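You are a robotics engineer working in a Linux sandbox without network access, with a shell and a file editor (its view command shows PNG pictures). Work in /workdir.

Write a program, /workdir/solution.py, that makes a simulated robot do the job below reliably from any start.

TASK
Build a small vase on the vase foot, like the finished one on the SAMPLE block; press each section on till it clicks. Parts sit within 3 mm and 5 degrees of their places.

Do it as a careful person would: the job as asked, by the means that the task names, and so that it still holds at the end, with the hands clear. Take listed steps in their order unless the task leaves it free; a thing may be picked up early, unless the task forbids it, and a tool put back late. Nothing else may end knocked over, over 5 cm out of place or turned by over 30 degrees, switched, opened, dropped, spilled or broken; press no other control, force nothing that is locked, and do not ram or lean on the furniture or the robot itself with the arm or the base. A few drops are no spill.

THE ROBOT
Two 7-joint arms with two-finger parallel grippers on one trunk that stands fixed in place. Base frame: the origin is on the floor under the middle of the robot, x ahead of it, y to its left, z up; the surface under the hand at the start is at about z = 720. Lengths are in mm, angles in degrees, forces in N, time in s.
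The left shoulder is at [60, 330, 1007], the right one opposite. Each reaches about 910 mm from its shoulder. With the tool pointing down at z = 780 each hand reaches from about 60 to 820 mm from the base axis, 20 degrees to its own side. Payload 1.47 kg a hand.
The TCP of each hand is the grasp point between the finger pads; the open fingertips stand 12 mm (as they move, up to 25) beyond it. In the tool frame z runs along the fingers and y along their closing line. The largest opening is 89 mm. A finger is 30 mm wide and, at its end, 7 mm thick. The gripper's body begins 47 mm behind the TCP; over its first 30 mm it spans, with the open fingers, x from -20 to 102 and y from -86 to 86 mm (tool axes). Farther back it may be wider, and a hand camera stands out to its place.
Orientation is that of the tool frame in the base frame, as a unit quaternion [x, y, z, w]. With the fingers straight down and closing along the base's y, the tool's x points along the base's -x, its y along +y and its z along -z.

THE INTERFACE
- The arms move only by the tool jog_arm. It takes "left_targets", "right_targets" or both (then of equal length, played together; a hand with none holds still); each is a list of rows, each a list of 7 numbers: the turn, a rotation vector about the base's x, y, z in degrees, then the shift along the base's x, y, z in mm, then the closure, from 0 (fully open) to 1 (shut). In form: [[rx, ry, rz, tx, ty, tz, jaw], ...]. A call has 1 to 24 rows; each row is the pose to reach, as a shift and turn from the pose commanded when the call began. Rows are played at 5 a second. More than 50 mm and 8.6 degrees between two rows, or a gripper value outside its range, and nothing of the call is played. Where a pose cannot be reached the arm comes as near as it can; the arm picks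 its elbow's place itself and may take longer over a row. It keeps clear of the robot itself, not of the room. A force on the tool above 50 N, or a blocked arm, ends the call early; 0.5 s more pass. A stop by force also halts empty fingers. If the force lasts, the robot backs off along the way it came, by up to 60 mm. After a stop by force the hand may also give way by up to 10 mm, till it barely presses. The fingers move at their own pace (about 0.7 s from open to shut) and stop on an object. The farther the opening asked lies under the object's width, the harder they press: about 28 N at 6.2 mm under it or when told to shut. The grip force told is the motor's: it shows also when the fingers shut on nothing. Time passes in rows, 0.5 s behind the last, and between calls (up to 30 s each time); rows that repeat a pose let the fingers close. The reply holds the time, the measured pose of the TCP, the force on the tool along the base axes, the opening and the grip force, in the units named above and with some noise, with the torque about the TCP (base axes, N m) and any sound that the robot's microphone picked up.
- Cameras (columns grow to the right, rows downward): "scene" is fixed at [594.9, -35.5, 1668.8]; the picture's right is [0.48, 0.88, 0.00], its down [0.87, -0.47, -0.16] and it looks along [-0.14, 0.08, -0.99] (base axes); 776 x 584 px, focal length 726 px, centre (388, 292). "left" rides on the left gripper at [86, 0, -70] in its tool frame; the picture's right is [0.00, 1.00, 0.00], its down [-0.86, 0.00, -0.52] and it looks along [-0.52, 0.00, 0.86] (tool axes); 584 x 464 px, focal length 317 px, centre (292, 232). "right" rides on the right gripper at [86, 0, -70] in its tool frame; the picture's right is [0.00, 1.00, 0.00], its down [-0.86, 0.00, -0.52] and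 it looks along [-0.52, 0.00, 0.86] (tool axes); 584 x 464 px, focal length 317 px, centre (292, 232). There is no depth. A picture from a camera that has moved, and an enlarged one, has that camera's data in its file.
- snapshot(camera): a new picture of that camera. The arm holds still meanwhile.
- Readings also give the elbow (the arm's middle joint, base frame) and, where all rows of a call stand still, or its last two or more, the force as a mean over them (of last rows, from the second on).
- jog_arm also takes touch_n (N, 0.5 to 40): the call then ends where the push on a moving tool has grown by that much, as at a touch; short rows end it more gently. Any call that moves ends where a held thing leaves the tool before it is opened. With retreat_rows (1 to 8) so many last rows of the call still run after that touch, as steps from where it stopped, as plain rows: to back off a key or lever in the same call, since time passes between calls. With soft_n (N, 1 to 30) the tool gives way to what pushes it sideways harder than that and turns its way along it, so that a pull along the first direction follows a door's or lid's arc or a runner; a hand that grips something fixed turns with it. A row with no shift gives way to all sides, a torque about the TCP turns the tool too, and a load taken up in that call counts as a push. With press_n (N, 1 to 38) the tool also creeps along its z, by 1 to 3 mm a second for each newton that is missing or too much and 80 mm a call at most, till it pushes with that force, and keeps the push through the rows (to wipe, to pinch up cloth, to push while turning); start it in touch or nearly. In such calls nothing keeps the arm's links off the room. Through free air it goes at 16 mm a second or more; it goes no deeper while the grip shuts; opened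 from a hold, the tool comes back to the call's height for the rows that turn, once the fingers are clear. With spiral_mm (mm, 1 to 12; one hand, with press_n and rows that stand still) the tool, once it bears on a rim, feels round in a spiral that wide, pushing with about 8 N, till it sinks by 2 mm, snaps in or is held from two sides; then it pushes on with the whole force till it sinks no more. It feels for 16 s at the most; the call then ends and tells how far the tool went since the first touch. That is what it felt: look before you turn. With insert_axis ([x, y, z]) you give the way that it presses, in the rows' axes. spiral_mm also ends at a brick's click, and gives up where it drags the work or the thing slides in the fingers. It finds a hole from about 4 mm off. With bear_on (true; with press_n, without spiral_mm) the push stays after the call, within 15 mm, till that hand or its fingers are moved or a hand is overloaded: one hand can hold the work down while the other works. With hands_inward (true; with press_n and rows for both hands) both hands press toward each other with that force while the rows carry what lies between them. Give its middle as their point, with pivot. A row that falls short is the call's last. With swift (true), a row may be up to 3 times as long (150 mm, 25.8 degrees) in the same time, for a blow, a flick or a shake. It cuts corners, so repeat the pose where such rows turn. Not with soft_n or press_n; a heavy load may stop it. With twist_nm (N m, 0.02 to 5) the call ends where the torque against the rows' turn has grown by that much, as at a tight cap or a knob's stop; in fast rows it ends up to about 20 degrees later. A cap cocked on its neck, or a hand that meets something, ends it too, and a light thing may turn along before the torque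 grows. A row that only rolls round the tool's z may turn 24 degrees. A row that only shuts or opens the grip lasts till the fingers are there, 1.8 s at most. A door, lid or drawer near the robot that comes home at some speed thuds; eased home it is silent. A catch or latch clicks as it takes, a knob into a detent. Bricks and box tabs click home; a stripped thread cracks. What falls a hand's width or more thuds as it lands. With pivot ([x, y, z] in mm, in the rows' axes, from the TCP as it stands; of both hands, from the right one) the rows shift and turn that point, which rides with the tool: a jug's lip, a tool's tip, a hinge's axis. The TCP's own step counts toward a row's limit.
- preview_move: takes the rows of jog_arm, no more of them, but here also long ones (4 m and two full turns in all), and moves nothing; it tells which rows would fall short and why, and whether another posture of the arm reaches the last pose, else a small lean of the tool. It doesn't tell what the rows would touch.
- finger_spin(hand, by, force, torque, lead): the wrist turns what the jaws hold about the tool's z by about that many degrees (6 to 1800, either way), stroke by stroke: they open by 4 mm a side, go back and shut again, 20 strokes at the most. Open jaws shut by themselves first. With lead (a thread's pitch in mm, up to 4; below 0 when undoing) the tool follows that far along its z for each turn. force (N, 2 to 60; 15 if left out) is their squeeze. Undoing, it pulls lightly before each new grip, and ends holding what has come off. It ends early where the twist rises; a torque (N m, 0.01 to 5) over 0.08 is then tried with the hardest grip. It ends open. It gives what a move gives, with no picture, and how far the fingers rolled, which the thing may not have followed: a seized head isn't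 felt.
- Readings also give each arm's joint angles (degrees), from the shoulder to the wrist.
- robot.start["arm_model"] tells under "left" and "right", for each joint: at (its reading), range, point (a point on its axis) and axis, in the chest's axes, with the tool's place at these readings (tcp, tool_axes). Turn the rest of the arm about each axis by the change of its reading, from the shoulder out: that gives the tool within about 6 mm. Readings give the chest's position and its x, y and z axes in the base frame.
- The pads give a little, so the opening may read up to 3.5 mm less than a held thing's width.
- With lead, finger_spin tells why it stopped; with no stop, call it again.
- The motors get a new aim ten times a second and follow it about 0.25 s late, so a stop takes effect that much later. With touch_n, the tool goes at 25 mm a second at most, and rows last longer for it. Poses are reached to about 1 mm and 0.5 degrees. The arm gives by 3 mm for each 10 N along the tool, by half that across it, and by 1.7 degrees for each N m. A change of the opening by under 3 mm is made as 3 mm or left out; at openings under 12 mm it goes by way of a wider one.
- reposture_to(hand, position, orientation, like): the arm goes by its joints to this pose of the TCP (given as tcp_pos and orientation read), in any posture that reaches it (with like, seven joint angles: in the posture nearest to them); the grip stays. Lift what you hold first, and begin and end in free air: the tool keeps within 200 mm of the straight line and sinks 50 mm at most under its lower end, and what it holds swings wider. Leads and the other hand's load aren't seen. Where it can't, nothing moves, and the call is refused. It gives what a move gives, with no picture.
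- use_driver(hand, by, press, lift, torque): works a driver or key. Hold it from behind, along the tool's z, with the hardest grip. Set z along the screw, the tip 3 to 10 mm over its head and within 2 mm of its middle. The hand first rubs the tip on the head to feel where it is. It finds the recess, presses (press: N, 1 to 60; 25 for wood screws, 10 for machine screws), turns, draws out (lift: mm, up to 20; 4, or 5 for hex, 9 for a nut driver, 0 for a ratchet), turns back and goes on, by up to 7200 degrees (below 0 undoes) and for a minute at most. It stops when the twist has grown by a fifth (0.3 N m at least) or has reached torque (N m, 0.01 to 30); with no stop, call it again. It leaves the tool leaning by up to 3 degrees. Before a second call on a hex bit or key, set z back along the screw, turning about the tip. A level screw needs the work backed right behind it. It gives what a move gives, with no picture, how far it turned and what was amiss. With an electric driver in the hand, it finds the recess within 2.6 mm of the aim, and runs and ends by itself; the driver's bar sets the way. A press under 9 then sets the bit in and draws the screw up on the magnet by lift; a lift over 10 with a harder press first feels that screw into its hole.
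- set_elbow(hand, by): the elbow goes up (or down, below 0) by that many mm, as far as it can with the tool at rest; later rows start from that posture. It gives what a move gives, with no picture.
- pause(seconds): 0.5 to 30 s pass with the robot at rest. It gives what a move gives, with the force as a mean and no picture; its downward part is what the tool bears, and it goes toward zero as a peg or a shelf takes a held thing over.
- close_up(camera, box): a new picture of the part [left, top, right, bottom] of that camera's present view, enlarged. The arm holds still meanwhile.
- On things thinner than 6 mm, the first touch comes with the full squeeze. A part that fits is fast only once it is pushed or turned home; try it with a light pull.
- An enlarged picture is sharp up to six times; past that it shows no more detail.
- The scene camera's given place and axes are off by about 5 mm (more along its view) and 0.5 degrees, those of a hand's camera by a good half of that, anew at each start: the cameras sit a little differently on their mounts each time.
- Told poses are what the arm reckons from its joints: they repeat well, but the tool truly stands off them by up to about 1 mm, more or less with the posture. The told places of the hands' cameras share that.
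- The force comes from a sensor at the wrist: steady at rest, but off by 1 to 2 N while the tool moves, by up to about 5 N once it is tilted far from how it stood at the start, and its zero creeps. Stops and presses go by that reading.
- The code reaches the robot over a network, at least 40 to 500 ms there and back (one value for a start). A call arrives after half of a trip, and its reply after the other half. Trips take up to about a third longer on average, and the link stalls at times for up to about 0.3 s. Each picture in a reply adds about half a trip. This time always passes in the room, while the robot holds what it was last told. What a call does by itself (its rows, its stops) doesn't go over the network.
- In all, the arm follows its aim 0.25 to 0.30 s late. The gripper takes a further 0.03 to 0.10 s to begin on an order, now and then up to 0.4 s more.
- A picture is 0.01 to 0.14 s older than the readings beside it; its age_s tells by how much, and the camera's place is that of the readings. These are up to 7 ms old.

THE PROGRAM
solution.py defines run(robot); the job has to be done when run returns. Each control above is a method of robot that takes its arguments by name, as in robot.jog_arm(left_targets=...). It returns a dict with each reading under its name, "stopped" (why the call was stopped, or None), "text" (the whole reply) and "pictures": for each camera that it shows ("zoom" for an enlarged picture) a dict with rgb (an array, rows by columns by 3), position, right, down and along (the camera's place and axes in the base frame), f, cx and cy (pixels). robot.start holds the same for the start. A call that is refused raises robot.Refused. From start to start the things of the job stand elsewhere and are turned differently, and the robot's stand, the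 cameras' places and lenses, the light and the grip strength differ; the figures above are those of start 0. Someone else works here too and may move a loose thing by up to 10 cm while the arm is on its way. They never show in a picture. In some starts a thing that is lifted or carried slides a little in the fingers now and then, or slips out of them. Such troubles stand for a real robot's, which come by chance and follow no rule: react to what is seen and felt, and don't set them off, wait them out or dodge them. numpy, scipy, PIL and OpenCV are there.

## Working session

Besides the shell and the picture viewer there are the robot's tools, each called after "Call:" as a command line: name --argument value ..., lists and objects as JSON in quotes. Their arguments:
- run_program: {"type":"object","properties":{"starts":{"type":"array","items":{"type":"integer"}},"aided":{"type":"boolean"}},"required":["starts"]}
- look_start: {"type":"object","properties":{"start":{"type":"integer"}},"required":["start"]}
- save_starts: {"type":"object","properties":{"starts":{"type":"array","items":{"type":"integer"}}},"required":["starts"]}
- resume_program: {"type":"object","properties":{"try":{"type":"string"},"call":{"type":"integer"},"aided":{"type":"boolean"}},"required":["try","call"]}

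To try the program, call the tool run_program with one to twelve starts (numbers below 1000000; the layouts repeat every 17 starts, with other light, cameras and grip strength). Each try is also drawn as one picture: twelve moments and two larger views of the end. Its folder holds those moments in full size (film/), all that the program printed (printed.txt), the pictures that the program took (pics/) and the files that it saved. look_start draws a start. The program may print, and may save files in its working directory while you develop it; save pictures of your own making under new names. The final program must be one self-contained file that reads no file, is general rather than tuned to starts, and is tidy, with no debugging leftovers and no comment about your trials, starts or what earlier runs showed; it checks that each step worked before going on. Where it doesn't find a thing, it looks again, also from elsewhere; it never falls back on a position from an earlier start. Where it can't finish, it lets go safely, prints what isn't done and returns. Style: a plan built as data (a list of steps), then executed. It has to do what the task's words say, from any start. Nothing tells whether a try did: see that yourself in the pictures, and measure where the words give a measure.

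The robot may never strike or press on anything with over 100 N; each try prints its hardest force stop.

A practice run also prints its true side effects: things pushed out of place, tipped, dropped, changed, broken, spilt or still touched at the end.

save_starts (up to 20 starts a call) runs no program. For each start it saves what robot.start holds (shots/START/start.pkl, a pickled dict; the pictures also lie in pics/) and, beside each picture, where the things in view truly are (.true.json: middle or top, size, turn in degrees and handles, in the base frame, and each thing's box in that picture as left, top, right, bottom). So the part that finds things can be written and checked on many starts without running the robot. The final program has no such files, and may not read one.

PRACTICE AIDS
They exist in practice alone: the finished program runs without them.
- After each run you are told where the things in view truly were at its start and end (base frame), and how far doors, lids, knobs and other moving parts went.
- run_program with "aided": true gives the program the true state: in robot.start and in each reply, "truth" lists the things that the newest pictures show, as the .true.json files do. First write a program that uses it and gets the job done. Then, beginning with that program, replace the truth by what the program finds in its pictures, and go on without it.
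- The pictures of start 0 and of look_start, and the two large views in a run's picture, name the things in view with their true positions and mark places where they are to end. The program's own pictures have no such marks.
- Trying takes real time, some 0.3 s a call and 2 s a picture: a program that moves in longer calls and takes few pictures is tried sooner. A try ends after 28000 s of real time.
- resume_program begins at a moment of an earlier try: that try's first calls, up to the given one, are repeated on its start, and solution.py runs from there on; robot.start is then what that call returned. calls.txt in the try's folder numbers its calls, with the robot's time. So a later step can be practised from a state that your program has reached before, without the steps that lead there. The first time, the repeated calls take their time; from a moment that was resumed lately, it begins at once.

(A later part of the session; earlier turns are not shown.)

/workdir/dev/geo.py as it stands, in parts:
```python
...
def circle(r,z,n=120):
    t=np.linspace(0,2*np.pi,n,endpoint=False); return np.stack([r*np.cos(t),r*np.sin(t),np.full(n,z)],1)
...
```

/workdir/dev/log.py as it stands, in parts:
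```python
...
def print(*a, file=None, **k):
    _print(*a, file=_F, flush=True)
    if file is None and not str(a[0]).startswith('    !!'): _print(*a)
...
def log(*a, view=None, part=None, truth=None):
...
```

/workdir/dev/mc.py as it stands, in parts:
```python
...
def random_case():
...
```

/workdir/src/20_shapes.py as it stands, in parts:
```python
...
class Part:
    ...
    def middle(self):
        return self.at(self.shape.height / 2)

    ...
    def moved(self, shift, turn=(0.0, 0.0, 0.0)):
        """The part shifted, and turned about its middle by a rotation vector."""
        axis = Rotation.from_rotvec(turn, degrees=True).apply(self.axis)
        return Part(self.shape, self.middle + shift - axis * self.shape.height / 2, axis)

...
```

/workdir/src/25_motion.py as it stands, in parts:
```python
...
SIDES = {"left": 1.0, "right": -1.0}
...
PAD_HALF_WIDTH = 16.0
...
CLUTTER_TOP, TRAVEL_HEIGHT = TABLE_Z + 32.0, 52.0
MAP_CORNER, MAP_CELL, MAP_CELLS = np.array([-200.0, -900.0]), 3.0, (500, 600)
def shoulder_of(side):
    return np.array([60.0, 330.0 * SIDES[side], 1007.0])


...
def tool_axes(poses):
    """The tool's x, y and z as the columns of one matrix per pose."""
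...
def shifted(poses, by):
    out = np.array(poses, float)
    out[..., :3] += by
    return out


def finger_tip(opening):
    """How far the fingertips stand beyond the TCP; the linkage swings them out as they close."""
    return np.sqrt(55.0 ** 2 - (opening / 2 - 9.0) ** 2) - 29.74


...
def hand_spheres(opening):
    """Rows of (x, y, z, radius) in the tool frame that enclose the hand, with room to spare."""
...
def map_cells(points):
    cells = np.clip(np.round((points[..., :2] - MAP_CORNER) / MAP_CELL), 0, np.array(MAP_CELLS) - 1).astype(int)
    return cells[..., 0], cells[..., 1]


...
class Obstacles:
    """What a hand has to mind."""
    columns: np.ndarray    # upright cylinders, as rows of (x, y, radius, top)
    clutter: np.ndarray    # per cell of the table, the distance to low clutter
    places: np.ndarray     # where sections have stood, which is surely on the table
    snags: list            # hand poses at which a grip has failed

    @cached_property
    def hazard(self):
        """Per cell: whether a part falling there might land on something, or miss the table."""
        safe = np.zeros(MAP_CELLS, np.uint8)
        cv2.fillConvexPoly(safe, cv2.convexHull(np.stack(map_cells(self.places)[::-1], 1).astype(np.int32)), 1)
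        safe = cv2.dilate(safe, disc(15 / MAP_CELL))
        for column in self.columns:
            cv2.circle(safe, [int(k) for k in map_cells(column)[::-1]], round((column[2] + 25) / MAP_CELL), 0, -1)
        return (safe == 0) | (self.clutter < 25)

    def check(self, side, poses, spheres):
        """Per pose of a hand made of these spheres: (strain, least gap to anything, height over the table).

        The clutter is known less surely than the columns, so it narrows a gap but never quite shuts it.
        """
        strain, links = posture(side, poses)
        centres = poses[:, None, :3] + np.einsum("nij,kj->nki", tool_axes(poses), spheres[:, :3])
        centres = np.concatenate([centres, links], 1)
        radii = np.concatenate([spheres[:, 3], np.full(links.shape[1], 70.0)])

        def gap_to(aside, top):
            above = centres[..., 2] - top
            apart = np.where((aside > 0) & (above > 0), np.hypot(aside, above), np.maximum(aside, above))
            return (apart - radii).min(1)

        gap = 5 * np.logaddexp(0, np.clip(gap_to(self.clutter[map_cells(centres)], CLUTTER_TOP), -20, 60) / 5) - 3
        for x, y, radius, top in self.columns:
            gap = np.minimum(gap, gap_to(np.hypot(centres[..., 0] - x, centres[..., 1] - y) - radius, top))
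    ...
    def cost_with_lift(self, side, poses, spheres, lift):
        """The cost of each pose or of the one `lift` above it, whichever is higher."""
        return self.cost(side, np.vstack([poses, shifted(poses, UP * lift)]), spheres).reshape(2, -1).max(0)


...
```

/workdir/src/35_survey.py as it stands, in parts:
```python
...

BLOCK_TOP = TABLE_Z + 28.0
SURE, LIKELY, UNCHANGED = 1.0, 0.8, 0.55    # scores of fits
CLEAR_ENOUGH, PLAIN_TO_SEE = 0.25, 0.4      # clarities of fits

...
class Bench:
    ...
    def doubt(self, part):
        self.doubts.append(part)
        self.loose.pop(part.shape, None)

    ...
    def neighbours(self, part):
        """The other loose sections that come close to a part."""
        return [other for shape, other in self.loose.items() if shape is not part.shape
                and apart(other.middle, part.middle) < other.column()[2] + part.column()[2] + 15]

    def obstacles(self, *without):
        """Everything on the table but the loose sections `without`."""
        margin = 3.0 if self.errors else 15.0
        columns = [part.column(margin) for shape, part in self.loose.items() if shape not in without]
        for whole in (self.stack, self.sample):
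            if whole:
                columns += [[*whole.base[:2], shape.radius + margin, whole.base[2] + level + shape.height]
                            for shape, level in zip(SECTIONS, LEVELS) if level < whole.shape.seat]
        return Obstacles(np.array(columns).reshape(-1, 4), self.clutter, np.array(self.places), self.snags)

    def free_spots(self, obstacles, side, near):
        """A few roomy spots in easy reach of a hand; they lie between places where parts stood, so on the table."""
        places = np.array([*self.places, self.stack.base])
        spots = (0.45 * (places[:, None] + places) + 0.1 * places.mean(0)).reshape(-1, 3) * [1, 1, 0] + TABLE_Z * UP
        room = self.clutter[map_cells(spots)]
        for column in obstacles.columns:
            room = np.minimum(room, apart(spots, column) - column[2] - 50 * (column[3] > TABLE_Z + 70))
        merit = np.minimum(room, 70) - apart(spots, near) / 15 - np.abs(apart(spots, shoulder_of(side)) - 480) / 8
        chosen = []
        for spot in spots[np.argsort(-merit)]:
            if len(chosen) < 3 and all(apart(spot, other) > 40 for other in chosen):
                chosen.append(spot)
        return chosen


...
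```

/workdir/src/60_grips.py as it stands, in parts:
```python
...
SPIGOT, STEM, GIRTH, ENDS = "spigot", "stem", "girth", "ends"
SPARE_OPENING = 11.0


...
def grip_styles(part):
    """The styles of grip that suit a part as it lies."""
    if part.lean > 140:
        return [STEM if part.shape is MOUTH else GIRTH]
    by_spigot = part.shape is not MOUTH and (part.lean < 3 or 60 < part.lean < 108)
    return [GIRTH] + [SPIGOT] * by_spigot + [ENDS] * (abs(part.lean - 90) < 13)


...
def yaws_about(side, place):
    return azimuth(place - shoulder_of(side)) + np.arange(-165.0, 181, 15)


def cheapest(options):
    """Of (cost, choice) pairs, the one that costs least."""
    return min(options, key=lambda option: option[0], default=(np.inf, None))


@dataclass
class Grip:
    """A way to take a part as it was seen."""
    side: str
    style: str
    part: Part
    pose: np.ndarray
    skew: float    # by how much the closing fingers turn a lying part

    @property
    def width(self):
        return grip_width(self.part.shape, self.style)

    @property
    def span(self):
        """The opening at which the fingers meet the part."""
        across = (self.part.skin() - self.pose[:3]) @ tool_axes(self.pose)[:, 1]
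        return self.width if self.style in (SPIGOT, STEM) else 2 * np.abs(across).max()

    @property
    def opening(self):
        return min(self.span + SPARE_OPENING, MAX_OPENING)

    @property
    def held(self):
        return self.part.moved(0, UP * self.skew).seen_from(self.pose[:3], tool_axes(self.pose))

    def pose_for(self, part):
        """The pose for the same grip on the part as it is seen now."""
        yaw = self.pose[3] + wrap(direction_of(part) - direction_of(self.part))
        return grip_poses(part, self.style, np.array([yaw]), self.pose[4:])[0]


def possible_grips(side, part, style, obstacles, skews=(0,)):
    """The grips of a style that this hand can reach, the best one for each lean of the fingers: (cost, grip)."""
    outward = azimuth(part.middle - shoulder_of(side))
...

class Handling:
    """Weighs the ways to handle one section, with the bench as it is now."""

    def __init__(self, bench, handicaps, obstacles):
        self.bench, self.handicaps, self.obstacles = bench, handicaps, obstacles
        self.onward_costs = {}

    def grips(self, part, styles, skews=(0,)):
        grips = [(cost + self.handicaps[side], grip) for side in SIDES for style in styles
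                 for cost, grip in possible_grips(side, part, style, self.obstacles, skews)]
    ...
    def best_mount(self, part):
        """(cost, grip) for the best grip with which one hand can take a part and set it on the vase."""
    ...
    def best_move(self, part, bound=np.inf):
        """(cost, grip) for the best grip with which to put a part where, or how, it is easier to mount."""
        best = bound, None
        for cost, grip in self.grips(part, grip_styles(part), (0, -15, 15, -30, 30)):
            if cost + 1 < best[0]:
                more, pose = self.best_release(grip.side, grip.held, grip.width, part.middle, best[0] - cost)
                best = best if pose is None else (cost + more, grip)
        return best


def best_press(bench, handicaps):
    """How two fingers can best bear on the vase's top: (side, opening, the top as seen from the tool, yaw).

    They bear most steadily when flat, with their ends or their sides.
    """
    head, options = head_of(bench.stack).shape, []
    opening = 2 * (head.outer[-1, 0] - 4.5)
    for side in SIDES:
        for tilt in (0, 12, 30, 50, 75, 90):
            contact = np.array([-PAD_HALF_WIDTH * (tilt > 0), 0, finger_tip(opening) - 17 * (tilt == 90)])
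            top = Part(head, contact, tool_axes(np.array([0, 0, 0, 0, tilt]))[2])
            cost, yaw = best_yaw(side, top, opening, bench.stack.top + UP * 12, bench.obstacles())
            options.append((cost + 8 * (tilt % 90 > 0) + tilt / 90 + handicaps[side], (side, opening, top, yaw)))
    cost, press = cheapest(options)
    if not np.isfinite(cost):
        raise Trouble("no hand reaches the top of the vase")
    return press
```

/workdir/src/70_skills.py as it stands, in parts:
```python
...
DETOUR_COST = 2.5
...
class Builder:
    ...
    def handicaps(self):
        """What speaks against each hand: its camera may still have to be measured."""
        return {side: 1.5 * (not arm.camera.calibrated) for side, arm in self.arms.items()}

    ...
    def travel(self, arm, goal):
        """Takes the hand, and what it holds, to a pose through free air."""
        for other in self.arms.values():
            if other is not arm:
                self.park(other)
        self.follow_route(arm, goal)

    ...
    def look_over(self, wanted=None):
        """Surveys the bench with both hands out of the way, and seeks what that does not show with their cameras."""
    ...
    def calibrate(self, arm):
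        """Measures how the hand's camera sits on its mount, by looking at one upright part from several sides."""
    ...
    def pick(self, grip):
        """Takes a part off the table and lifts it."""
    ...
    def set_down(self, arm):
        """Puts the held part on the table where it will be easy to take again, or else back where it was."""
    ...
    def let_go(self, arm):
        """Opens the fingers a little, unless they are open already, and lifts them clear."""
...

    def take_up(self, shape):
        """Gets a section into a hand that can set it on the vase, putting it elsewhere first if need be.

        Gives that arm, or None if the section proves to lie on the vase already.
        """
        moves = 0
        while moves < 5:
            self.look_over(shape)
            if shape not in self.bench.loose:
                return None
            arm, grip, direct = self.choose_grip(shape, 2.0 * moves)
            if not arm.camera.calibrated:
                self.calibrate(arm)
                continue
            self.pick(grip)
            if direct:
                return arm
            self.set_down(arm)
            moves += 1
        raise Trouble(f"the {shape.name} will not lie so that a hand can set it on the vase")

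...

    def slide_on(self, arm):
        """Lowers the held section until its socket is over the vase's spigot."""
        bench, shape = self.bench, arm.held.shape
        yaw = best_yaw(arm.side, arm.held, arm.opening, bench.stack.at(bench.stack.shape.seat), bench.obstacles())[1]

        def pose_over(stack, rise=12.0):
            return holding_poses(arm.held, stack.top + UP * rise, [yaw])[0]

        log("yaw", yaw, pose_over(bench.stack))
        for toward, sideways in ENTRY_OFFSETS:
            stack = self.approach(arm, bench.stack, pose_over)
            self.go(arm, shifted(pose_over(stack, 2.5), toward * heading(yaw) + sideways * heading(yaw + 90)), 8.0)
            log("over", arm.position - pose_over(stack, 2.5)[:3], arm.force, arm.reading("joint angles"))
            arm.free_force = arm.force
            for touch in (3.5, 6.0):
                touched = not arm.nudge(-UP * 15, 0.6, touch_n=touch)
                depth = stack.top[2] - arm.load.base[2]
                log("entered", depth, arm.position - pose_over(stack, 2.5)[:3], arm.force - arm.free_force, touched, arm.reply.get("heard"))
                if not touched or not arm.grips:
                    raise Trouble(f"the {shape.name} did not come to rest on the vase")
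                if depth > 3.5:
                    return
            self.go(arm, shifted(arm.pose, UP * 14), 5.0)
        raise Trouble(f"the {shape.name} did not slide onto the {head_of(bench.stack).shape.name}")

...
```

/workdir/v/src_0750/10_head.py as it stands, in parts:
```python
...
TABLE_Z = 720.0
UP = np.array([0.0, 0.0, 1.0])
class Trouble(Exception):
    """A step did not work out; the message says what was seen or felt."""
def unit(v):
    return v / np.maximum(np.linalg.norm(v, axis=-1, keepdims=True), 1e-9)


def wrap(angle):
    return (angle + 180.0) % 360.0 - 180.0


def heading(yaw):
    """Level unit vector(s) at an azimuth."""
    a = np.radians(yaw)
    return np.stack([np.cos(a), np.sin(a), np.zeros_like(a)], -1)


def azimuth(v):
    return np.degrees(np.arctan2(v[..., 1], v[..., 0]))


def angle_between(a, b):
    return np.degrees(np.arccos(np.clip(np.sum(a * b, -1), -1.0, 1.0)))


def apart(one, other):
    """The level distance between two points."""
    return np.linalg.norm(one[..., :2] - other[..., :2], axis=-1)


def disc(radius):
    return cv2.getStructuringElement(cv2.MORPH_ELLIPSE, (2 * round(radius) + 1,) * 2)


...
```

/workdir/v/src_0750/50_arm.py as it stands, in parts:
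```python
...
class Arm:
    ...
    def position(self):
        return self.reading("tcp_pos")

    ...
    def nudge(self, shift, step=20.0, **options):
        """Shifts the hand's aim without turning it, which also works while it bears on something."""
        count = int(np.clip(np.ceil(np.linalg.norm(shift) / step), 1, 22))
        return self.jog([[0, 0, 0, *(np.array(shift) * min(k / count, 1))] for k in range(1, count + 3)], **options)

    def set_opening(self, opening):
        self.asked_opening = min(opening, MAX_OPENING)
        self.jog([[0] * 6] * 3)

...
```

```bash
cd /workdir && python - <<'EOF'
p='src/60_grips.py'; s=open(p).read()
s=s.replace('''SPARE_OPENING = 11.0
''','''SPARE_OPENING, SHUT_OPENING = 11.0, 3.0
SHOVE_LENGTH = 36.0
''')
s=s.replace('''class Handling:
''','''@dataclass
class Shove:
    """A level stroke of the shut fingers, low over the table."""
    side: str
    start: np.ndarray
    end: np.ndarray


def possible_shoves(side, part, obstacles):
    """The strokes that push a part into the open, the best one for each direction: (cost, shove)."""
    yaws, tilts = (grid.ravel() for grid in np.meshgrid(yaws_about(side, part.middle), [0.0, 20, 40, 56]))
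    poses = np.column_stack([np.zeros((len(yaws), 3)), yaws, tilts])
    axes, spheres = tool_axes(poses), hand_spheres(SHUT_OPENING)
    tips = axes @ [0, 0, finger_tip(SHUT_OPENING)] - UP * PAD_HALF_WIDTH * axes[:, 2, :1]
    poses = shifted(poses, [*part.middle[:2], TABLE_Z + 3] - tips - axes[..., 0] * [1, 1, 0] * -8 * axes[:, 2, :1])
    centres = poses[:, None, :3] + np.einsum("nij,kj->nki", axes, spheres[:, :3])
    _, _, radius, top = part.column(4.0)
    for way in heading(np.arange(0.0, 360, 15)):
        track = part.middle + way * np.linspace(0, SHOVE_LENGTH, 7)[:, None]
        room = obstacles.room(track)
        if room.min() < min(room[0] - 2, radius):
            continue
        ahead, aside = (centres - part.middle) @ way, (centres - part.middle) @ np.cross(UP, way)
        across = (radius + spheres[:, 3]) ** 2 - aside ** 2
        meets = (across > 0) & (centres[..., 2] - spheres[:, 3] < top)
        run_up = np.where(meets, ahead + np.sqrt(np.abs(across)), 0).max(1)
        strokes = [shifted(poses, way * (length - run_up)[:, None]) for length in np.linspace(0, SHOVE_LENGTH + 6, 3)]
        costs = np.max([obstacles.cost_with_lift(side, stroke, spheres, TRAVEL_HEIGHT) for stroke in strokes], 0)
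        costs += tilts / 30 + 3 * np.abs(axes[..., 0] @ way) + run_up / 15 - min(room[-1] - radius, 40) / 4
        costs += 10 + 10 * obstacles.off_table[map_cells(track[-1])]
        yield costs.min(), Shove(side, strokes[0][costs.argmin()], strokes[-1][costs.argmin()])


class Handling:
''')
s=s.replace('''

def best_press(''','''
    def best_shove(self, part):
        return cheapest((cost + self.handicaps[side], shove) for side in SIDES
                        for cost, shove in possible_shoves(side, part, self.obstacles))


def best_press(''')
open(p,'w').write(s)
p='src/25_motion.py'; s=open(p).read()
s=s.replace('''    @cached_property
    def hazard(self):
        """Per cell: whether a part falling there might land on something, or miss the table."""
        safe = np.zeros(MAP_CELLS, np.uint8)
        cv2.fillConvexPoly(safe, cv2.convexHull(np.stack(map_cells(self.places)[::-1], 1).astype(np.int32)), 1)
        safe = cv2.dilate(safe, disc(15 / MAP_CELL))
        for column in self.columns:
            cv2.circle(safe, [int(k) for k in map_cells(column)[::-1]], round((column[2] + 25) / MAP_CELL), 0, -1)
        return (safe == 0) | (self.clutter < 25)
''','''    @cached_property
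    def off_table(self):
        """Per cell: whether it may lie beyond the table's edge."""
        known = np.zeros(MAP_CELLS, np.uint8)
        cv2.fillConvexPoly(known, cv2.convexHull(np.stack(map_cells(self.places)[::-1], 1).astype(np.int32)), 1)
        return cv2.dilate(known, disc(15 / MAP_CELL)) == 0

    @cached_property
    def hazard(self):
        """Per cell: whether a part falling there might land on something, or miss the table."""
        taken = np.zeros(MAP_CELLS, np.uint8)
        for column in self.columns:
            cv2.circle(taken, [int(k) for k in map_cells(column)[::-1]], round((column[2] + 25) / MAP_CELL), 1, -1)
        return (taken > 0) | (self.clutter < 25) | self.off_table

    def room(self, places, tall_margin=0.0):
        """How far each place lies from the nearest thing; tall things count as that much nearer."""
        return np.min([self.clutter[map_cells(places)]] + [
            apart(places, column) - column[2] - tall_margin * (column[3] > TABLE_Z + 70) for column in self.columns], 0)
''')
open(p,'w').write(s)
p='src/35_survey.py'; s=open(p).read()
s=s.replace('''        room = self.clutter[map_cells(spots)]
        for column in obstacles.columns:
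            room = np.minimum(room, apart(spots, column) - column[2] - 50 * (column[3] > TABLE_Z + 70))
        merit = np.minimum(room, 70) - apart(spots, near) / 15 - np.abs(apart(spots, shoulder_of(side)) - 480) / 8
''','''        merit = np.minimum(obstacles.room(spots, 50), 70) - apart(spots, near) / 15
        merit -= np.abs(apart(spots, shoulder_of(side)) - 480) / 8
''')
open(p,'w').write(s)
EOF
cat > dev/mc4.py <<'EOF'
exec(open('dev/mc.py').read())
n=collections.Counter()
def grips(b,p):
    h=Handling(b,H,b.obstacles(p.shape)); return h,h.grips(p,grip_styles(p),(0,-15,15,-30,30))
for i in range(N):
    s,b,p,kind,gap,rest=random_case()
    if kind not in('stack','sample') or gap>5: continue
    h,g=grips(b,p)
    c=(b.stack if kind=='stack' else b.sample).base
    if g and g[0][0]<18: n[kind,'grip']+=1; continue
    row=[s,p.shape.name,round(rest[0]),kind,gap,'bearing',round(azimuth(p.middle-c)),c[:2].round(),g and round(g[0][0])]
    for k in range(3):
        t0=time.time(); cost,sh=h.best_shove(p)
        if not sh: row.append('NOSHOVE'); break
        way=unit(sh.end[:3]-sh.start[:3])
        row.append(f'shove{cost:.0f} t{sh.start[4]:.0f} out{angle_between(way,unit((p.middle-c)*[1,1,0])):.0f} yaw{wrap(sh.start[3]-azimuth(way)):.0f} {time.time()-t0:.1f}s')
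        p=p.moved(way*SHOVE_LENGTH); h,g=grips(b,p); row.append(g and round(g[0][0]))
        if g and g[0][0]<18: break
    n[kind,'shoved' if g else 'none']+=1
    print(*row,flush=True)
print(n)
EOF
timeout 560 python dev/mc4.py 1 500
```

```text
8 throat tube 4 sample 0 bearing -53 [714. -49.] 21 shove33 t40 out98 yaw19 0.1s [] shove42 t56 out36 yaw50 0.5s [] shove48 t56 out142 yaw-160 0.7s 18
12 neck collar 90 stack 5 bearing 40 [377. 345.] 25 shove28 t56 out85 yaw-83 1.0s 20 shove21 t56 out109 yaw3 1.3s 4
8 neck collar 90 stack 0 bearing -77 [550.  45.] 29 shove31 t56 out88 yaw-86 1.0s 7
4 throat tube 4 stack 0 bearing -126 [757. -33.] [] shove30 t56 out81 yaw59 1.0s [] shove43 t56 out62 yaw28 0.8s [] shoveinf t0 out70 yaw164 1.2s []
12 throat tube -90 stack 0 bearing 122 [377. 345.] [] shove35 t56 out88 yaw84 1.1s 27 shove13 t40 out77 yaw52 1.1s 6
7 throat tube 4 sample 0 bearing -26 [785. -49.] [] shoveinf t0 out101 yaw92 0.2s [] shoveinf t0 out40 yaw125 0.4s [] shoveinf t0 out26 yaw127 0.8s []
14 fluted mouth 28 sample 0 bearing 24 [714. -49.] [] shoveinf t0 out6 yaw139 0.5s [] shoveinf t0 out19 yaw126 0.9s [] shoveinf t0 out30 yaw113 0.8s []
0 throat tube -90 stack 0 bearing 1 [553. -65.] [] shoveinf t0 out1 yaw159 0.9s [] shove33 t56 out151 yaw55 0.9s [] shoveinf t0 out99 yaw-82 0.3s 9
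3 fluted mouth 90 stack 5 bearing 172 [335. 202.] [] shove25 t56 out67 yaw-74 1.1s 8
6 lower belly cup 90 sample 5 bearing -3 [ 679. -155.] 24 shove30 t40 out108 yaw-16 1.0s [] shove32 t40 out68 yaw-18 0.9s [] shove27 t56 out117 yaw-46 1.5s []
6 neck collar -90 sample 0 bearing 151 [ 679. -155.] 21 shove31 t56 out46 yaw-130 0.6s 2
9 neck bead 18 stack 5 bearing -13 [ 560. -169.] [] shove21 t56 out107 yaw-120 1.1s 10
13 throat tube -90 stack 0 bearing 49 [ 591. -148.] [] shoveinf t0 out41 yaw66 0.6s 21 shove33 t56 out157 yaw84 1.2s [] shove36 t56 out89 yaw-84 1.0s []
12 throat tube 4 stack 0 bearing -141 [377. 345.] 20 shove28 t56 out84 yaw-77 1.0s 26 shove13 t56 out62 yaw-57 1.1s 4
12 lower belly cup -22 stack 0 bearing -1 [377. 345.] 29 shove20 t20 out89 yaw-13 1.1s 4
4 shoulder ring 90 stack 0 bearing -69 [757. -33.] [] shove49 t56 out54 yaw30 1.0s 9
14 neck collar 90 sample 5 bearing -2 [714. -49.] [] shoveinf t0 out47 yaw122 0.7s [] shoveinf t0 out16 yaw139 0.8s [] shoveinf t0 out41 yaw111 0.9s []
5 neck collar 90 stack 0 bearing 40 [524. -66.] [] shove46 t56 out85 yaw-30 1.0s 22 shove16 t40 out104 yaw27 1.1s 13
4 throat tube 90 stack 5 bearing -129 [757. -33.] [] shove34 t56 out99 yaw44 1.1s [] shove46 t56 out87 yaw14 1.3s [] shoveinf t0 out54 yaw166 1.5s []
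7 neck collar -90 stack 0 bearing 15 [568. -88.] [] shoveinf t0 out15 yaw158 0.8s 11
12 neck cone -15 stack 5 bearing -89 [377. 345.] [] shove14 t20 out76 yaw-87 0.5s 7
13 neck collar -7 stack 0 bearing -15 [ 591. -148.] [] shove47 t56 out105 yaw32 0.9s [] shoveinf t0 out105 yaw22 0.3s 24 shoveinf t0 out49 yaw37 0.4s 4
16 belly ring 0 sample 0 bearing -17 [690.  20.] [] shove43 t40 out107 yaw-5 1.0s [] shove42 t40 out105 yaw7 1.0s [] shove43 t40 out107 yaw-5 0.9s []
9 lower belly cup 22 sample 5 bearing 9 [ 785. -120.] [] shoveinf t0 out6 yaw152 0.5s [] shoveinf t0 out11 yaw168 1.2s [] shoveinf t0 out9 yaw169 1.5s []
15 throat tube 90 sample 5 bearing 37 [750. -85.] 26 shove32 t56 out52 yaw-42 1.2s [] shoveinf t0 out19 yaw169 1.2s [] shoveinf t0 out13 yaw170 1.0s []
0 neck collar -7 stack 5 bearing 140 [553. -65.] [] shoveinf t0 out5 yaw21 0.5s 2
16 neck collar -90 sample 0 bearing 26 [690.  20.] 28 shove37 t56 out41 yaw-68 0.9s 13
12 throat tube 90 stack 0 bearing 32 [377. 345.] [] shoveinf t0 out32 yaw-159 1.1s 8
2 throat tube 90 stack 0 bearing -147 [485. -61.] [] shove22 t56 out102 yaw122 0.9s 18 shove15 t56 out85 yaw88 1.1s 3
16 throat tube -90 sample 0 bearing -63 [690.  20.] [] shove43 t56 out63 yaw31 1.0s 23 shoveinf t0 out40 yaw167 1.3s 8
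16 throat tube 4 stack 0 bearing 61 [ 688. -162.] [] shove43 t56 out76 yaw-27 1.1s [] shoveinf t0 out28 yaw161 1.2s 12
2 neck bead -10 sample 0 bearing 23 [750. -85.] [] shoveinf t0 out23 yaw168 1.0s [] shoveinf t0 out15 yaw169 1.3s [] shoveinf t0 out11 yaw170 1.6s []
15 throat tube 90 stack 5 bearing -133 [ 585. -121.] 22 shove18 t56 out92 yaw-119 1.1s 5
5 neck bead -24 stack 5 bearing -82 [524. -66.] 20 shove17 t56 out83 yaw-111 1.1s 6
13 neck collar -90 stack 5 bearing 119 [ 591. -148.] 20 shove18 t56 out91 yaw99 1.2s 6
6 neck bead 90 stack 0 bearing 44 [353. -83.] 25 shove23 t56 out104 yaw-125 1.1s 15
13 neck cone -15 stack 5 bearing -154 [ 591. -148.] 23 shove13 t20 out64 yaw88 1.0s 6
7 neck collar -90 sample 5 bearing 17 [785. -49.] [] shoveinf t0 out2 yaw155 0.7s [] shoveinf t0 out28 yaw127 0.8s [] shoveinf t0 out36 yaw114 0.8s []
2 neck collar -90 stack 0 bearing -61 [485. -61.] 29 shove27 t56 out104 yaw-122 1.1s 11
13 neck bead 18 stack 5 bearing -61 [ 591. -148.] [] shove32 t56 out91 yaw44 1.2s [] shove42 t56 out52 yaw75 0.7s 23 shove41 t56 out132 yaw-134 0.3s 17
10 throat tube -90 stack 0 bearing -89 [528. -54.] [] shove21 t56 out104 yaw117 1.1s 17
0 lower belly cup -90 sample 0 bearing 28 [679. -85.] 28 shoveinf t0 out17 yaw121 0.5s 7
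12 neck collar -90 stack 5 bearing 48 [377. 345.] 20 shove20 t56 out102 yaw128 1.0s 6
16 neck cone -90 stack 0 bearing 53 [ 688. -162.] [] shoveinf t0 out53 yaw160 1.0s 4
6 throat tube -90 sample 5 bearing 12 [ 679. -155.] [] shoveinf t0 out12 yaw160 1.1s [] shove34 t56 out52 yaw15 1.7s 9
5 neck collar 90 stack 0 bearing -170 [524. -66.] 30 shove32 t56 out85 yaw-89 1.0s 6
12 fluted mouth 28 stack 5 bearing -123 [377. 345.] [] shove15 t56 out57 yaw-69 1.0s 6
7 throat tube 4 stack 5 bearing -31 [568. -88.] 23 shove19 t56 out91 yaw37 1.1s 20 shove11 t56 out67 yaw-51 1.1s 2
2 neck bead -10 stack 0 bearing 41 [485. -61.] 29 shove22 t56 out86 yaw-98 0.7s 12
1 neck collar 90 stack 0 bearing 6 [412.  36.] 25 shove35 t56 out99 yaw129 0.9s 13
0 neck collar 90 stack 0 bearing -33 [553. -65.] [] shove36 t56 out93 yaw40 0.7s [] shoveinf t0 out21 yaw130 0.5s 14
16 neck bead -90 stack 0 bearing -38 [ 688. -162.] [] shove44 t56 out83 yaw27 1.0s [] shove42 t56 out45 yaw44 1.3s [] shoveinf t0 out17 yaw162 1.6s 6
8 neck collar -90 sample 5 bearing 34 [714. -49.] 22 shove32 t56 out79 yaw-26 1.0s [] shoveinf t0 out22 yaw138 0.8s 24 shove32 t56 out150 yaw80 1.0s []
2 neck bead -24 sample 5 bearing 88 [750. -85.] 25 shove38 t56 out43 yaw-81 1.1s 17
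10 throat tube 90 stack 0 bearing -80 [528. -54.] [] shove21 t56 out85 yaw-124 1.0s 4
13 lower belly cup 22 sample 5 bearing -2 [679. -85.] [] shove36 t40 out122 yaw-41 0.2s 30 shove28 t40 out99 yaw0 0.5s [] shove43 t56 out110 yaw-26 0.2s 30
15 throat tube 90 stack 0 bearing -156 [ 585. -121.] [] shove21 t56 out99 yaw-119 1.0s 10
16 throat tube 4 stack 0 bearing -47 [ 688. -162.] [] shove30 t56 out92 yaw41 1.0s 28 shove26 t56 out54 yaw43 1.0s [] shoveinf t0 out12 yaw161 1.6s 10
13 neck collar -90 stack 0 bearing 31 [ 591. -148.] [] shoveinf t0 out89 yaw36 0.5s 29 shoveinf t0 out18 yaw67 0.6s 5
3 neck bead 18 sample 5 bearing 132 [490. 370.] 18 shove13 t40 out78 yaw88 1.2s 7
5 neck collar -90 sample 0 bearing 2 [679. -14.] [] shoveinf t0 out2 yaw168 0.8s [] shove24 t56 out46 yaw-26 1.5s 6
16 throat tube 4 stack 0 bearing -5 [ 688. -162.] [] shoveinf t0 out5 yaw159 1.0s 23 shove22 t40 out33 yaw58 1.5s 10
Counter({(np.str_('stack'), 'grip'): 75, (np.str_('stack'), 'shoved'): 39, (np.str_('sample'), 'grip'): 22, (np.str_('sample'), 'shoved'): 10, (np.str_('sample'), 'none'): 10, (np.str_('stack'), 'none'): 3})
```

```bash
cd /workdir && python - <<'EOF'
p='src/60_grips.py'; s=open(p).read()
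a=s.index('def possible_shoves'); b=s.index('class Handling')
s=s[:a]+'''def possible_shoves(side, part, obstacles):
    """The strokes that push a part into the open, the best one for each direction: (cost, shove)."""
    yaws, tilts = (grid.ravel() for grid in np.meshgrid(yaws_about(side, part.middle), [0.0, 20, 40, 56]))
    poses = np.column_stack([-heading(yaws) * np.interp(tilts, [0, 56], [PAD_HALF_WIDTH, 4])[:, None], yaws, tilts])
    axes, spheres = tool_axes(poses), hand_spheres(SHUT_OPENING)
    poses = shifted(poses, [*part.middle[:2], TABLE_Z + 3] - axes @ [-PAD_HALF_WIDTH, 0, finger_tip(SHUT_OPENING)])
    centres = poses[:, None, :3] + np.einsum("nij,kj->nki", axes, spheres[:, :3])
    _, _, radius, top = part.column(4.0)
    for way in heading(np.arange(0.0, 360, 15)):
        track = part.middle + way * np.linspace(0, SHOVE_LENGTH, 7)[:, None]
        room = obstacles.room(track)
        if room.min() < min(room[0] - 2, radius):
            continue
        chords = (radius + spheres[:, 3]) ** 2 - ((centres - part.middle) @ np.cross(UP, way)) ** 2
        meets = (chords > 0) & (centres[..., 2] - spheres[:, 3] < top)
        run_up = np.where(meets, (centres - part.middle) @ way + np.sqrt(np.abs(chords)), 0).max(1)
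        stroke = [shifted(poses, way * (length - run_up)[:, None]) for length in np.linspace(0, SHOVE_LENGTH + 6, 3)]
        costs = np.max([obstacles.cost_with_lift(side, stage, spheres, TRAVEL_HEIGHT) for stage in stroke], 0)
        costs += tilts / 30 + 3 * np.abs(axes[..., 0] @ way) + run_up / 15
        cost = costs.min() + max(radius + 40 - room[-1], 0) / 4 + 10 * obstacles.off_table[map_cells(track[-1])]
        yield SHOVE_COST + cost, Shove(side, stroke[0][costs.argmin()], stroke[-1][costs.argmin()])


'''+s[b:]
s=s.replace("SHOVE_LENGTH = 36.0","SHOVE_LENGTH, SHOVE_COST = 36.0, 20.0")
s=s.replace('''
    def best_shove(self, part):
        return cheapest((cost + self.handicaps[side], shove) for side in SIDES
                        for cost, shove in possible_shoves(side, part, self.obstacles))
''','')
s=s.replace('''        """(cost, grip) for the best grip with which to put a part where, or how, it is easier to mount."""''','''        """(cost, grip or shove) for the best way to put a part where, or how, it is easier to mount."""''')
s=s.replace('''                best = best if pose is None else (cost + more, grip)
        return best
''','''                best = best if pose is None else (cost + more, grip)
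        if best[0] > SHOVE_COST + 5 and self.obstacles.room(part.middle, 50) < part.column(25)[2]:
            best = cheapest([best, *(shove for side in SIDES for shove in possible_shoves(side, part, self.obstacles))])
        return best
''')
open(p,'w').write(s)

p='src/70_skills.py'; s=open(p).read()
a=s.index('    def take_up'); b=s.index('    def slide_on')
s=s[:a]+'''    def shove(self, shove):
        """Pushes a hemmed-in part along the table with the shut fingers."""
        arm = self.arms[shove.side]
        arm.set_opening(SHUT_OPENING)
        self.travel(arm, shifted(shove.start, UP * TRAVEL_HEIGHT))
        arm.low = True
        if arm.move(shove.start, 2.5, touch_n=5) or arm.position[2] < shove.start[2] + 3:
            arm.nudge((shove.end - shove.start)[:3], 2.5, touch_n=6)
        log("shoved", arm.position - shove.end[:3], arm.force, arm.reply["stopped"])
        self.let_go(arm)

    def take_up(self, shape):
        """Gets a section into a hand that can set it on the vase, putting it elsewhere first if need be.

        Gives that arm, or None if the section proves to lie on the vase already.
        """
        moves = 0
        while moves < 5:
            self.look_over(shape)
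            if shape not in self.bench.loose:
                return None
            way, direct = self.choose_way(shape, 2.0 * moves)
            arm = self.arms[way.side]
            if not arm.camera.calibrated:
                self.calibrate(arm)
                continue
            moves += 1
            if isinstance(way, Shove):
                self.shove(way)
                continue
            self.pick(way)
            if direct:
                return arm
            self.set_down(arm)
        raise Trouble(f"the {shape.name} will not lie so that a hand can set it on the vase")

    def choose_way(self, shape, impatience):
        """(a grip or a shove, whether that serves for setting the section on the vase).

        Where the section is hemmed in, the fingers have to feel their way past its loose neighbours.
        """
        bench, part = self.bench, self.bench.loose[shape]
        for passed_over in ([], bench.neighbours(part)):
            obstacles = bench.obstacles(shape, *(other.shape for other in passed_over), margin=MARGIN)
            handling = Handling(bench, self.handicaps(), obstacles)
            cost, mount = handling.best_mount(part)
            detour, move = handling.best_move(part, cost - impatience - DETOUR_COST)
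            log("choose", cost, mount and (mount.side, mount.pose), detour, move and (move.side, getattr(move, "style", "shove"), getattr(move, "pose", None), getattr(move, "start", None), getattr(move, "end", None)))
            if move or mount:
                return move or mount, not move
        bench.doubt(part)
        raise Trouble(f"no hand can get a grip on the {shape.name}")

'''+s[b:]
open(p,'w').write(s)
p='src/35_survey.py'; s=open(p).read()
s=s.replace('''    def obstacles(self, *without):
        """Everything on the table but the loose sections `without`."""
        margin = 3.0 if self.errors else 15.0
''','''    def obstacles(self, *without, margin=None):
        """Everything on the table but the loose sections `without`; it counts as wider until a hand has measured."""
        margin = margin or (MARGIN if self.errors else 5 * MARGIN)
''')
s=s.replace("BLOCK_TOP = TABLE_Z + 28.0\n","BLOCK_TOP = TABLE_Z + 28.0\nMARGIN = 3.0\n")
open(p,'w').write(s)
EOF
cat > dev/mc4.py <<'EOF'
exec(open('dev/mc.py').read())
n=collections.Counter()
for i in range(N):
    s,b,p,kind,gap,rest=random_case()
    if kind not in('stack','sample','part') or gap>5: continue
    c=(b.stack if kind=='stack' else b.sample).base
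    row=[s,p.shape.name,round(rest[0]),kind,gap,'bearing',round(azimuth(p.middle-c)),c[:2].round()]
    h=Handling(b,H,b.obstacles(p.shape)); g=h.grips(p,grip_styles(p),(0,-15,15,-30,30))
    if g and g[0][0]<14: n[kind,'easy']+=1; continue
    out='grip'
    for k in range(4):
        h=Handling(b,H,b.obstacles(p.shape)); c1,g=h.best_mount(p); d,m=h.best_move(p,c1-2*k-DETOUR_COST)
        if not isinstance(m,Shove): row.append(f'{c1:.0f}/{d:.0f}'); out=out if (m or g) else 'NONE'; break
        way=unit(m.end[:3]-m.start[:3]); row.append(f'shove{d:.0f}/t{m.start[4]:.0f}'); p=p.moved(way*SHOVE_LENGTH); out='shoved'
    else: out='LOOP'
    n[kind,out]+=1
    print(*row,out,flush=True)
print(sorted(n.items()))
EOF
timeout 570 python dev/mc4.py 1 260 | tail -50
```

```text
8 throat tube 4 sample 0 bearing -53 [714. -49.] inf/26 grip
8 lower belly cup 22 part 5 bearing 157 [714. -49.] 25/20 grip
12 neck collar 90 stack 5 bearing 40 [377. 345.] inf/34 grip
8 neck collar 90 stack 0 bearing -77 [550.  45.] inf/36 grip
4 neck collar -90 part 5 bearing 169 [ 714. -191.] inf/36 grip
2 neck bead -24 sample 0 bearing 99 [750. -85.] inf/49 grip
4 throat tube 4 stack 0 bearing -126 [757. -33.] shove53/t56 inf/inf NONE
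12 throat tube -90 stack 0 bearing 122 [377. 345.] shove56/t56 inf/21 shoved
7 throat tube 4 sample 0 bearing -26 [785. -49.] inf/inf NONE
14 fluted mouth 28 sample 0 bearing 24 [714. -49.] inf/inf NONE
0 throat tube -90 stack 0 bearing 1 [553. -65.] inf/inf NONE
3 fluted mouth 90 stack 5 bearing 172 [335. 202.] shove45/t56 9/5 shoved
6 lower belly cup 90 sample 5 bearing -3 [ 679. -155.] inf/27 grip
6 neck collar -90 sample 0 bearing 151 [ 679. -155.] inf/31 grip
9 neck bead 18 stack 5 bearing -13 [ 560. -169.] shove41/t56 inf/15 shoved
4 neck bead 18 part 0 bearing 166 [ 714. -191.] 23/21 grip
13 throat tube -90 stack 0 bearing 49 [ 591. -148.] inf/inf NONE
12 throat tube 4 stack 0 bearing -141 [377. 345.] inf/23 grip
12 lower belly cup -22 stack 0 bearing -1 [377. 345.] inf/37 grip
4 shoulder ring 90 stack 0 bearing -69 [757. -33.] shove68/t56 10/5 shoved
12 neck bead 90 stack 5 bearing 129 [377. 345.] 30/23 grip
14 neck collar 90 sample 5 bearing -2 [714. -49.] inf/inf NONE
5 neck collar 90 stack 0 bearing 40 [524. -66.] shove68/t56 24/20 shoved
4 throat tube 90 stack 5 bearing -129 [757. -33.] shove56/t56 shove65/t56 inf/inf NONE
7 neck collar -90 stack 0 bearing 15 [568. -88.] inf/inf NONE
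14 neck bead -90 stack 0 bearing 96 [608.  76.] inf/24 grip
12 neck bead 18 part 5 bearing 161 [540. 370.] 30/28 grip
12 neck cone -15 stack 5 bearing -89 [377. 345.] shove34/t20 inf/12 shoved
13 lower belly cup 22 part 0 bearing 126 [679. -85.] shove36/t0 inf/9 shoved
13 neck collar -7 stack 0 bearing -15 [ 591. -148.] shove69/t56 inf/inf NONE
16 belly ring 0 sample 0 bearing -17 [690.  20.] shove63/t40 shove62/t40 shove63/t40 shove62/t40 LOOP
9 lower belly cup 22 sample 5 bearing 9 [ 785. -120.] inf/inf NONE
9 shoulder ring -39 stack 5 bearing -42 [ 560. -169.] inf/33 grip
15 throat tube 90 sample 5 bearing 37 [750. -85.] inf/32 grip
0 neck collar -7 stack 5 bearing 140 [553. -65.] inf/inf NONE
16 neck collar -90 sample 0 bearing 26 [690.  20.] inf/35 grip
12 throat tube 90 stack 0 bearing 32 [377. 345.] inf/inf NONE
[((np.str_('part'), 'easy'), 17), ((np.str_('part'), 'grip'), 4), ((np.str_('part'), 'shoved'), 1), ((np.str_('sample'), 'LOOP'), 1), ((np.str_('sample'), 'NONE'), 4), ((np.str_('sample'), 'easy'), 10), ((np.str_('sample'), 'grip'), 6), ((np.str_('stack'), 'NONE'), 8), ((np.str_('stack'), 'easy'), 26), ((np.str_('stack'), 'grip'), 7), ((np.str_('stack'), 'shoved'), 6)]
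```

```bash
cd /workdir && for d in runs/022_start42 runs/022_start43 runs/022_start45; do echo $d; grep -E "=====.*put on|yaw|entered|both" $d/log.txt | sed -E 's/ +/ /g' | awk '/yaw/{y=$0} /both/{b=$0} /entered/{ if ($4<3.5) {print y; print b; print $0} }' | cut -c1-200; done
```

```text
runs/022_start42
runs/022_start43
runs/022_start45
[112s c55] yaw -52.16 [ 465.05 -191.36 812.24 -52.16 0.1 ]
[118s c61] both [ 463.35 -189.43 754.59] [ 0.45 0.27 -0.03] [0. 0. 1.] 0.26 0.46 TRUE [463.0, -189.0, 737.0] 0
[124s c63] entered 1.49 [ 0.37 -0.08 -3.99] [0. 0. 0.2] True None
[187s c94] yaw -52.2 [ 463.93 -190.95 838.78 -52.2 12.09]
[194s c100] both [ 463.45 -189.18 777.02] [ 0.79 0.44 -0.05] [0. 0. 1.] 0.21 0.55 TRUE [463.0, -189.0, 762.0] 0
[200s c102] entered -0.05 [ 0.53 -0.8 -2.46] [ 0.3 -0.2 1.1] True None
[515s c236] yaw -127.24 [ 475.5 -175.21 881.38 -127.24 105.19]
[524s c242] both [ 465.55 -189.11 828.3 ] [-0.78 -0.29 0.56] [-0.05 -0.02 1. ] 0.18 0.34 TRUE [464.0, -190.0, 809.0] 0
[531s c244] entered 3.07 [ 0.47 -0.33 -5.54] [ 0.2 -0.3 0.9] True None
[515s c236] yaw -127.24 [ 475.5 -175.21 881.38 -127.24 105.19]
[524s c242] both [ 465.55 -189.11 828.3 ] [-0.78 -0.29 0.56] [-0.05 -0.02 1. ] 0.18 0.34 TRUE [464.0, -190.0, 809.0] 0
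[534s c245] entered 3.47 [ 0.57 -0.83 -6.04] [ 0.2 -0.5 1.2] True None
[810s c358] yaw -127.22 [ 475.7 -176.63 919.54 -127.22 99.05]
[819s c364] both [ 465.58 -190.05 877.5 ] [-0.14 0.08 0.02] [0. 0.01 1. ] 0.41 0.45 TRUE [465.0, -191.0, 863.0] 0
[825s c366] entered 2.2 [ 0.55 -0.5 -4.73] [-0.1 0.4 1.4] True None
[810s c358] yaw -127.22 [ 475.7 -176.63 919.54 -127.22 99.05]
[819s c364] both [ 465.58 -190.05 877.5 ] [-0.14 0.08 0.02] [0. 0.01 1. ] 0.41 0.45 TRUE [465.0, -191.0, 863.0] 0
[828s c367] entered 2.31 [ 0.65 -0.6 -4.93] [-0.1 0.7 1.5] True None
```

```bash
cd /workdir && awk '/^\[(1[0-2][0-9]|18[0-9]|19[0-9]|20[0-9]|5[0-9][0-9]|8[0-5][0-9])s/' runs/022_start45/log.txt | grep -vE "found|stack [0-9]|survey|press " | sed -E 's/ +/ /g' | cut -c1-190 | head -80
```

```text
[101s c49] sight lower belly cup [406.15 -91.29 720.51] [-1.25 2.3 0.51] 0.55 [] #9
[103s c51] sight lower belly cup [406.38 -90.88 719.82] [ 0.28 0.32 -0.18] 0.54 [] #10
[103s c51] both [406.51 -91.03 751.11] [ 0.23 0.1 -0.04] [0. 0. 1.] 0.41 0.54 TRUE [407.0, -91.0, 736.0] 0
[108s c53] down [-0.11 0.03 0.1 ] [-0.3 -0.4 0.3] None
[110s c54] grip 48.8 50.0 [-0.11 -0.07 0.3 ] [-0.3 -0.4 0.3] 27.7
[112s c55] yaw -52.16 [ 465.05 -191.36 812.24 -52.16 0.1 ]
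[114s c57] load [-0.49 0.11 0.03] [-0. 0. 0.] 0.36 [(0.5)] 48.8 #11 TRUE [428.0, -144.0, 791.0] 0
[114s c58] sight vase foot [ 462.82 -189.75 720.89] [-2.23 1.64 0.89] 0.44 [] #12
[118s c60] load [ 0.18 -0.13 -0.06] [-0.01 0. 0. ] 0.47 [(0.48)] 48.8 #13 TRUE [464.0, -189.0, 781.0] 0
[118s c61] sight vase foot [ 463.24 -189.26 720.39] [0.5 0.33 0.39] 0.46 [] #14
[118s c61] both [ 463.35 -189.43 754.59] [ 0.45 0.27 -0.03] [0. 0. 1.] 0.26 0.46 TRUE [463.0, -189.0, 737.0] 0
[121s c62] over [ 0.27 -0.08 0.41] [-0.2 -0.3 -0.7] [-102.4 -55.6 139.2 72.3 36.4 65.4 -18. ]
[124s c63] entered 1.49 [ 0.37 -0.08 -3.99] [0. 0. 0.2] True None
[128s c64] entered 6.79 [-0.03 -0.58 -9.29] [-0.5 0.1 1.5] True None
[182s c92] down [ 0.64 -0.39 -0.42] [ 0. -0.4 0.1] None
[185s c93] grip 46.4 47.3 [ 0.64 -0.49 -0.22] [-0.3 -0.4 0.1] 27.5
[187s c94] yaw -52.2 [ 463.93 -190.95 838.78 -52.2 12.09]
[190s c96] load [-0.68 -0.24 0.73] [0. 0.01 0. ] 0.45 [(0.46)] 46.4 #17 TRUE [426.0, -140.0, 814.0] 0
[190s c97] sight lower belly cup [ 462.61 -189.64 720.21] [ 0.54 -1.31 0.21] 0.49 [] #18
[194s c99] load [-0.26 0.13 0.23] [ 0. -0. 0.] 0.47 [(0.47)] 46.4 #19 TRUE [463.0, -189.0, 805.0] 1
[194s c100] sight lower belly cup [ 463.72 -189.43 720.64] [1.1 0.18 0.64] 0.54 [] #20
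[194s c100] both [ 463.45 -189.18 777.02] [ 0.79 0.44 -0.05] [0. 0. 1.] 0.21 0.55 TRUE [463.0, -189.0, 762.0] 0
[197s c101] over [ 0.33 -0.4 -0.46] [-0.4 -0.5 -0.6] [ 28.1 41.5 30.2 90.4 -28.8 42.8 17.1]
[200s c102] entered -0.05 [ 0.53 -0.8 -2.46] [ 0.3 -0.2 1.1] True None
[204s c103] entered 6.45 [ 0.13 -0.3 -8.96] [0. 0.4 1.5] True None
[501s c230] sight neck cone [564.58 44.83 738.95] [ 0.67 0.87 -0.86] 0.5 [] #33
[503s c232] sight neck cone [565.19 44.74 739.53] [ 0.26 0.09 -0.28] 0.54 [] #34
[503s c232] both [598.13 24.27 728.61] [ 0.08 0.08 -0.02] [ 0.82 -0.51 -0.26] 0.47 0.54 TRUE [582.0, 34.0, 735.0] 105
[511s c234] down [-0.13 0.27 0.15] [0. 0.2 0.6] None
[513s c235] grip 14.4 15.14 [-0.13 0.37 0.35] [0. 0.1 1. ] 28.3
[515s c236] yaw -127.24 [ 475.5 -175.21 881.38 -127.24 105.19]
[520s c238] load [-1.43 0.03 -0.21] [ 0. 0. -0.01] 0.16 [(0.46)] 14.0 #35 TRUE [473.0, -179.0, 896.0] 2
[520s c239] sight shoulder ring [ 467.01 -188.31 722.97] [3.48 2.63 2.97] 0.33 [] #36
[524s c241] load [ 0.27 0.06 -0.53] [-0. -0. 0.01] 0.44 [(0.43)] 14.0 #37 TRUE [467.0, -190.0, 858.0] 2
[524s c242] sight shoulder ring [ 464.19 -190.91 719.85] [-1.84 -1.15 -0.15] 0.39 [] #38
[524s c242] both [ 465.55 -189.11 828.3 ] [-0.78 -0.29 0.56] [-0.05 -0.02 1. ] 0.18 0.34 TRUE [464.0, -190.0, 809.0] 0
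[527s c243] over [-0.43 -0.23 0.16] [-0.3 -0.2 0.2] [-137.6 -74.3 152.5 65.5 118.7 121.4 -129.9]
[531s c244] entered 3.07 [ 0.47 -0.33 -5.54] [ 0.2 -0.3 0.9] True None
[534s c245] entered 3.47 [ 0.57 -0.83 -6.04] [ 0.2 -0.5 1.2] True None
[537s c248] load [-0.12 -0.1 0.07] [-0. 0. 0.] 0.45 [(0.48)] 14.0 #39 TRUE [475.0, -177.0, 897.0] 0
[537s c249] sight shoulder ring [ 466.25 -189.47 721.99] [0.22 0.29 1.99] 0.32 [] #40
[541s c251] load [ 0.71 0.02 -1.25] [-0.01 0. 0.02] 0.5 [(0.49)] 14.0 #41 TRUE [466.0, -190.0, 857.0] 1
[541s c252] sight shoulder ring [ 464.34 -190.87 719.98] [-1.25 -0.41 -0.02] 0.39 [] #42
[541s c252] both [ 464.71 -189.41 827.15] [-1.03 0.25 0.34] [-0.03 -0. 1. ] 0.12 0.15 TRUE [464.0, -190.0, 809.0] 0
[544s c253] over [ 0.02 -0.3 -0.3 ] [-0.5 0. 0. ] [-137.7 -76.1 152.4 63.9 120.6 122.6 -129.5]
[549s c254] entered 9.13 [ -0.08 -0.6 -11.7 ] [ 0. -0.2 1.7] True None
[560s c260] eased [ 0. 0.5 -0.8] [-0.2 -1.6 0.9]
[564s c262] ===== put on the neck collar 0
[579s c272] choose 2.38 ('left', ([485.69, -71.13, 762.98, 31.7 , 0. ])) -0.12 None
[596s c275] sight neck collar [486.33 -71.12 720.85] [0.64 0.01 0.85] 0.53 [0.45 0.24] #43
[599s c277] sight neck collar [486.52 -71.38 720.5 ] [ 0.45 -0.13 0.5 ] 0.58 [] #44
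[599s c277] both [486.42 -71.45 745.87] [ 0.11 -0.13 -0.02] [0. 0. 1.] 0.39 0.58 TRUE [487.0, -71.0, 733.0] 0
[800s c354] sight neck bead [491.94 -22.26 733.24] [-0.13 1.18 -0.71] 0.49 [] #54
[800s c354] both [511.85 -39.28 729.83] [0.02 0.07 0.03] [ 0.75 -0.64 -0.15] 0.21 0.51 TRUE [502.0, -31.0, 731.0] 99
[806s c356] down [ 0.67 -0.33 0.43] [-0.3 -0.3 0.2] None
[807s c357] grip 12.8 13.6 [ 0.57 -0.33 0.43] [-0.2 -0.4 0.3] 27.8
[810s c358] yaw -127.22 [ 475.7 -176.63 919.54 -127.22 99.05]
[815s c360] load [-0.62 0.08 0.03] [ 0. -0. -0.] 0.2 [(0.53)] 12.8 #55 TRUE [449.0, -82.0, 909.0] 1
[815s c361] sight neck collar [ 465.53 -191.37 721.3 ] [1.26 0.28 1.3 ] 0.48 [] #56
[819s c363] load [-1.96 -0.02 -0.49] [ 0. 0. -0.] 0.03 [(0.51)] 12.4 #57 TRUE [466.0, -192.0, 898.0] 1
[819s c364] sight neck collar [ 465. -190.89 720.85] [-0.27 1.74 0.85] 0.41 [] #58
[819s c364] both [ 465.58 -190.05 877.5 ] [-0.14 0.08 0.02] [0. 0.01 1. ] 0.41 0.45 TRUE [465.0, -191.0, 863.0] 0
[822s c365] over [ 0.35 -0.4 0.17] [-0.7 -0.6 0.2] [-136.6 -65.3 152.3 70.8 111.6 117.1 -128.8]
[825s c366] entered 2.2 [ 0.55 -0.5 -4.73] [-0.1 0.4 1.4] True None
[828s c367] entered 2.31 [ 0.65 -0.6 -4.93] [-0.1 0.7 1.5] True None
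[832s c370] load [-0.22 0.02 0.26] [ 0. 0. -0.] 0.53 [(0.53)] 12.4 #59 TRUE [450.0, -83.0, 910.0] 1
[832s c371] sight neck collar [ 465.51 -191.1 721.08] [0.24 1.53 1.08] 0.48 [] #60
[836s c372] ===== put on the neck bead 2
[836s c372] recover 0.0 [ 469.5 -128.8 926.6] [ 457.85 -143.82 891.49]
[856s c384] search neck bead [((0.57), ([ 489., -106., 731.]), 114), ((0.49), ([ 489., -106., 731.]), 114)]
[856s c384] CHECK neck bead true [482.0, -112.0, 731.0] 114 seen (([ 481., -112., 731.]), 114)
[856s c384] choose inf None 10.93 ('left', 'girth', ([ 478.98, -111.09, 751.57, 20.65, -30. ]))
```

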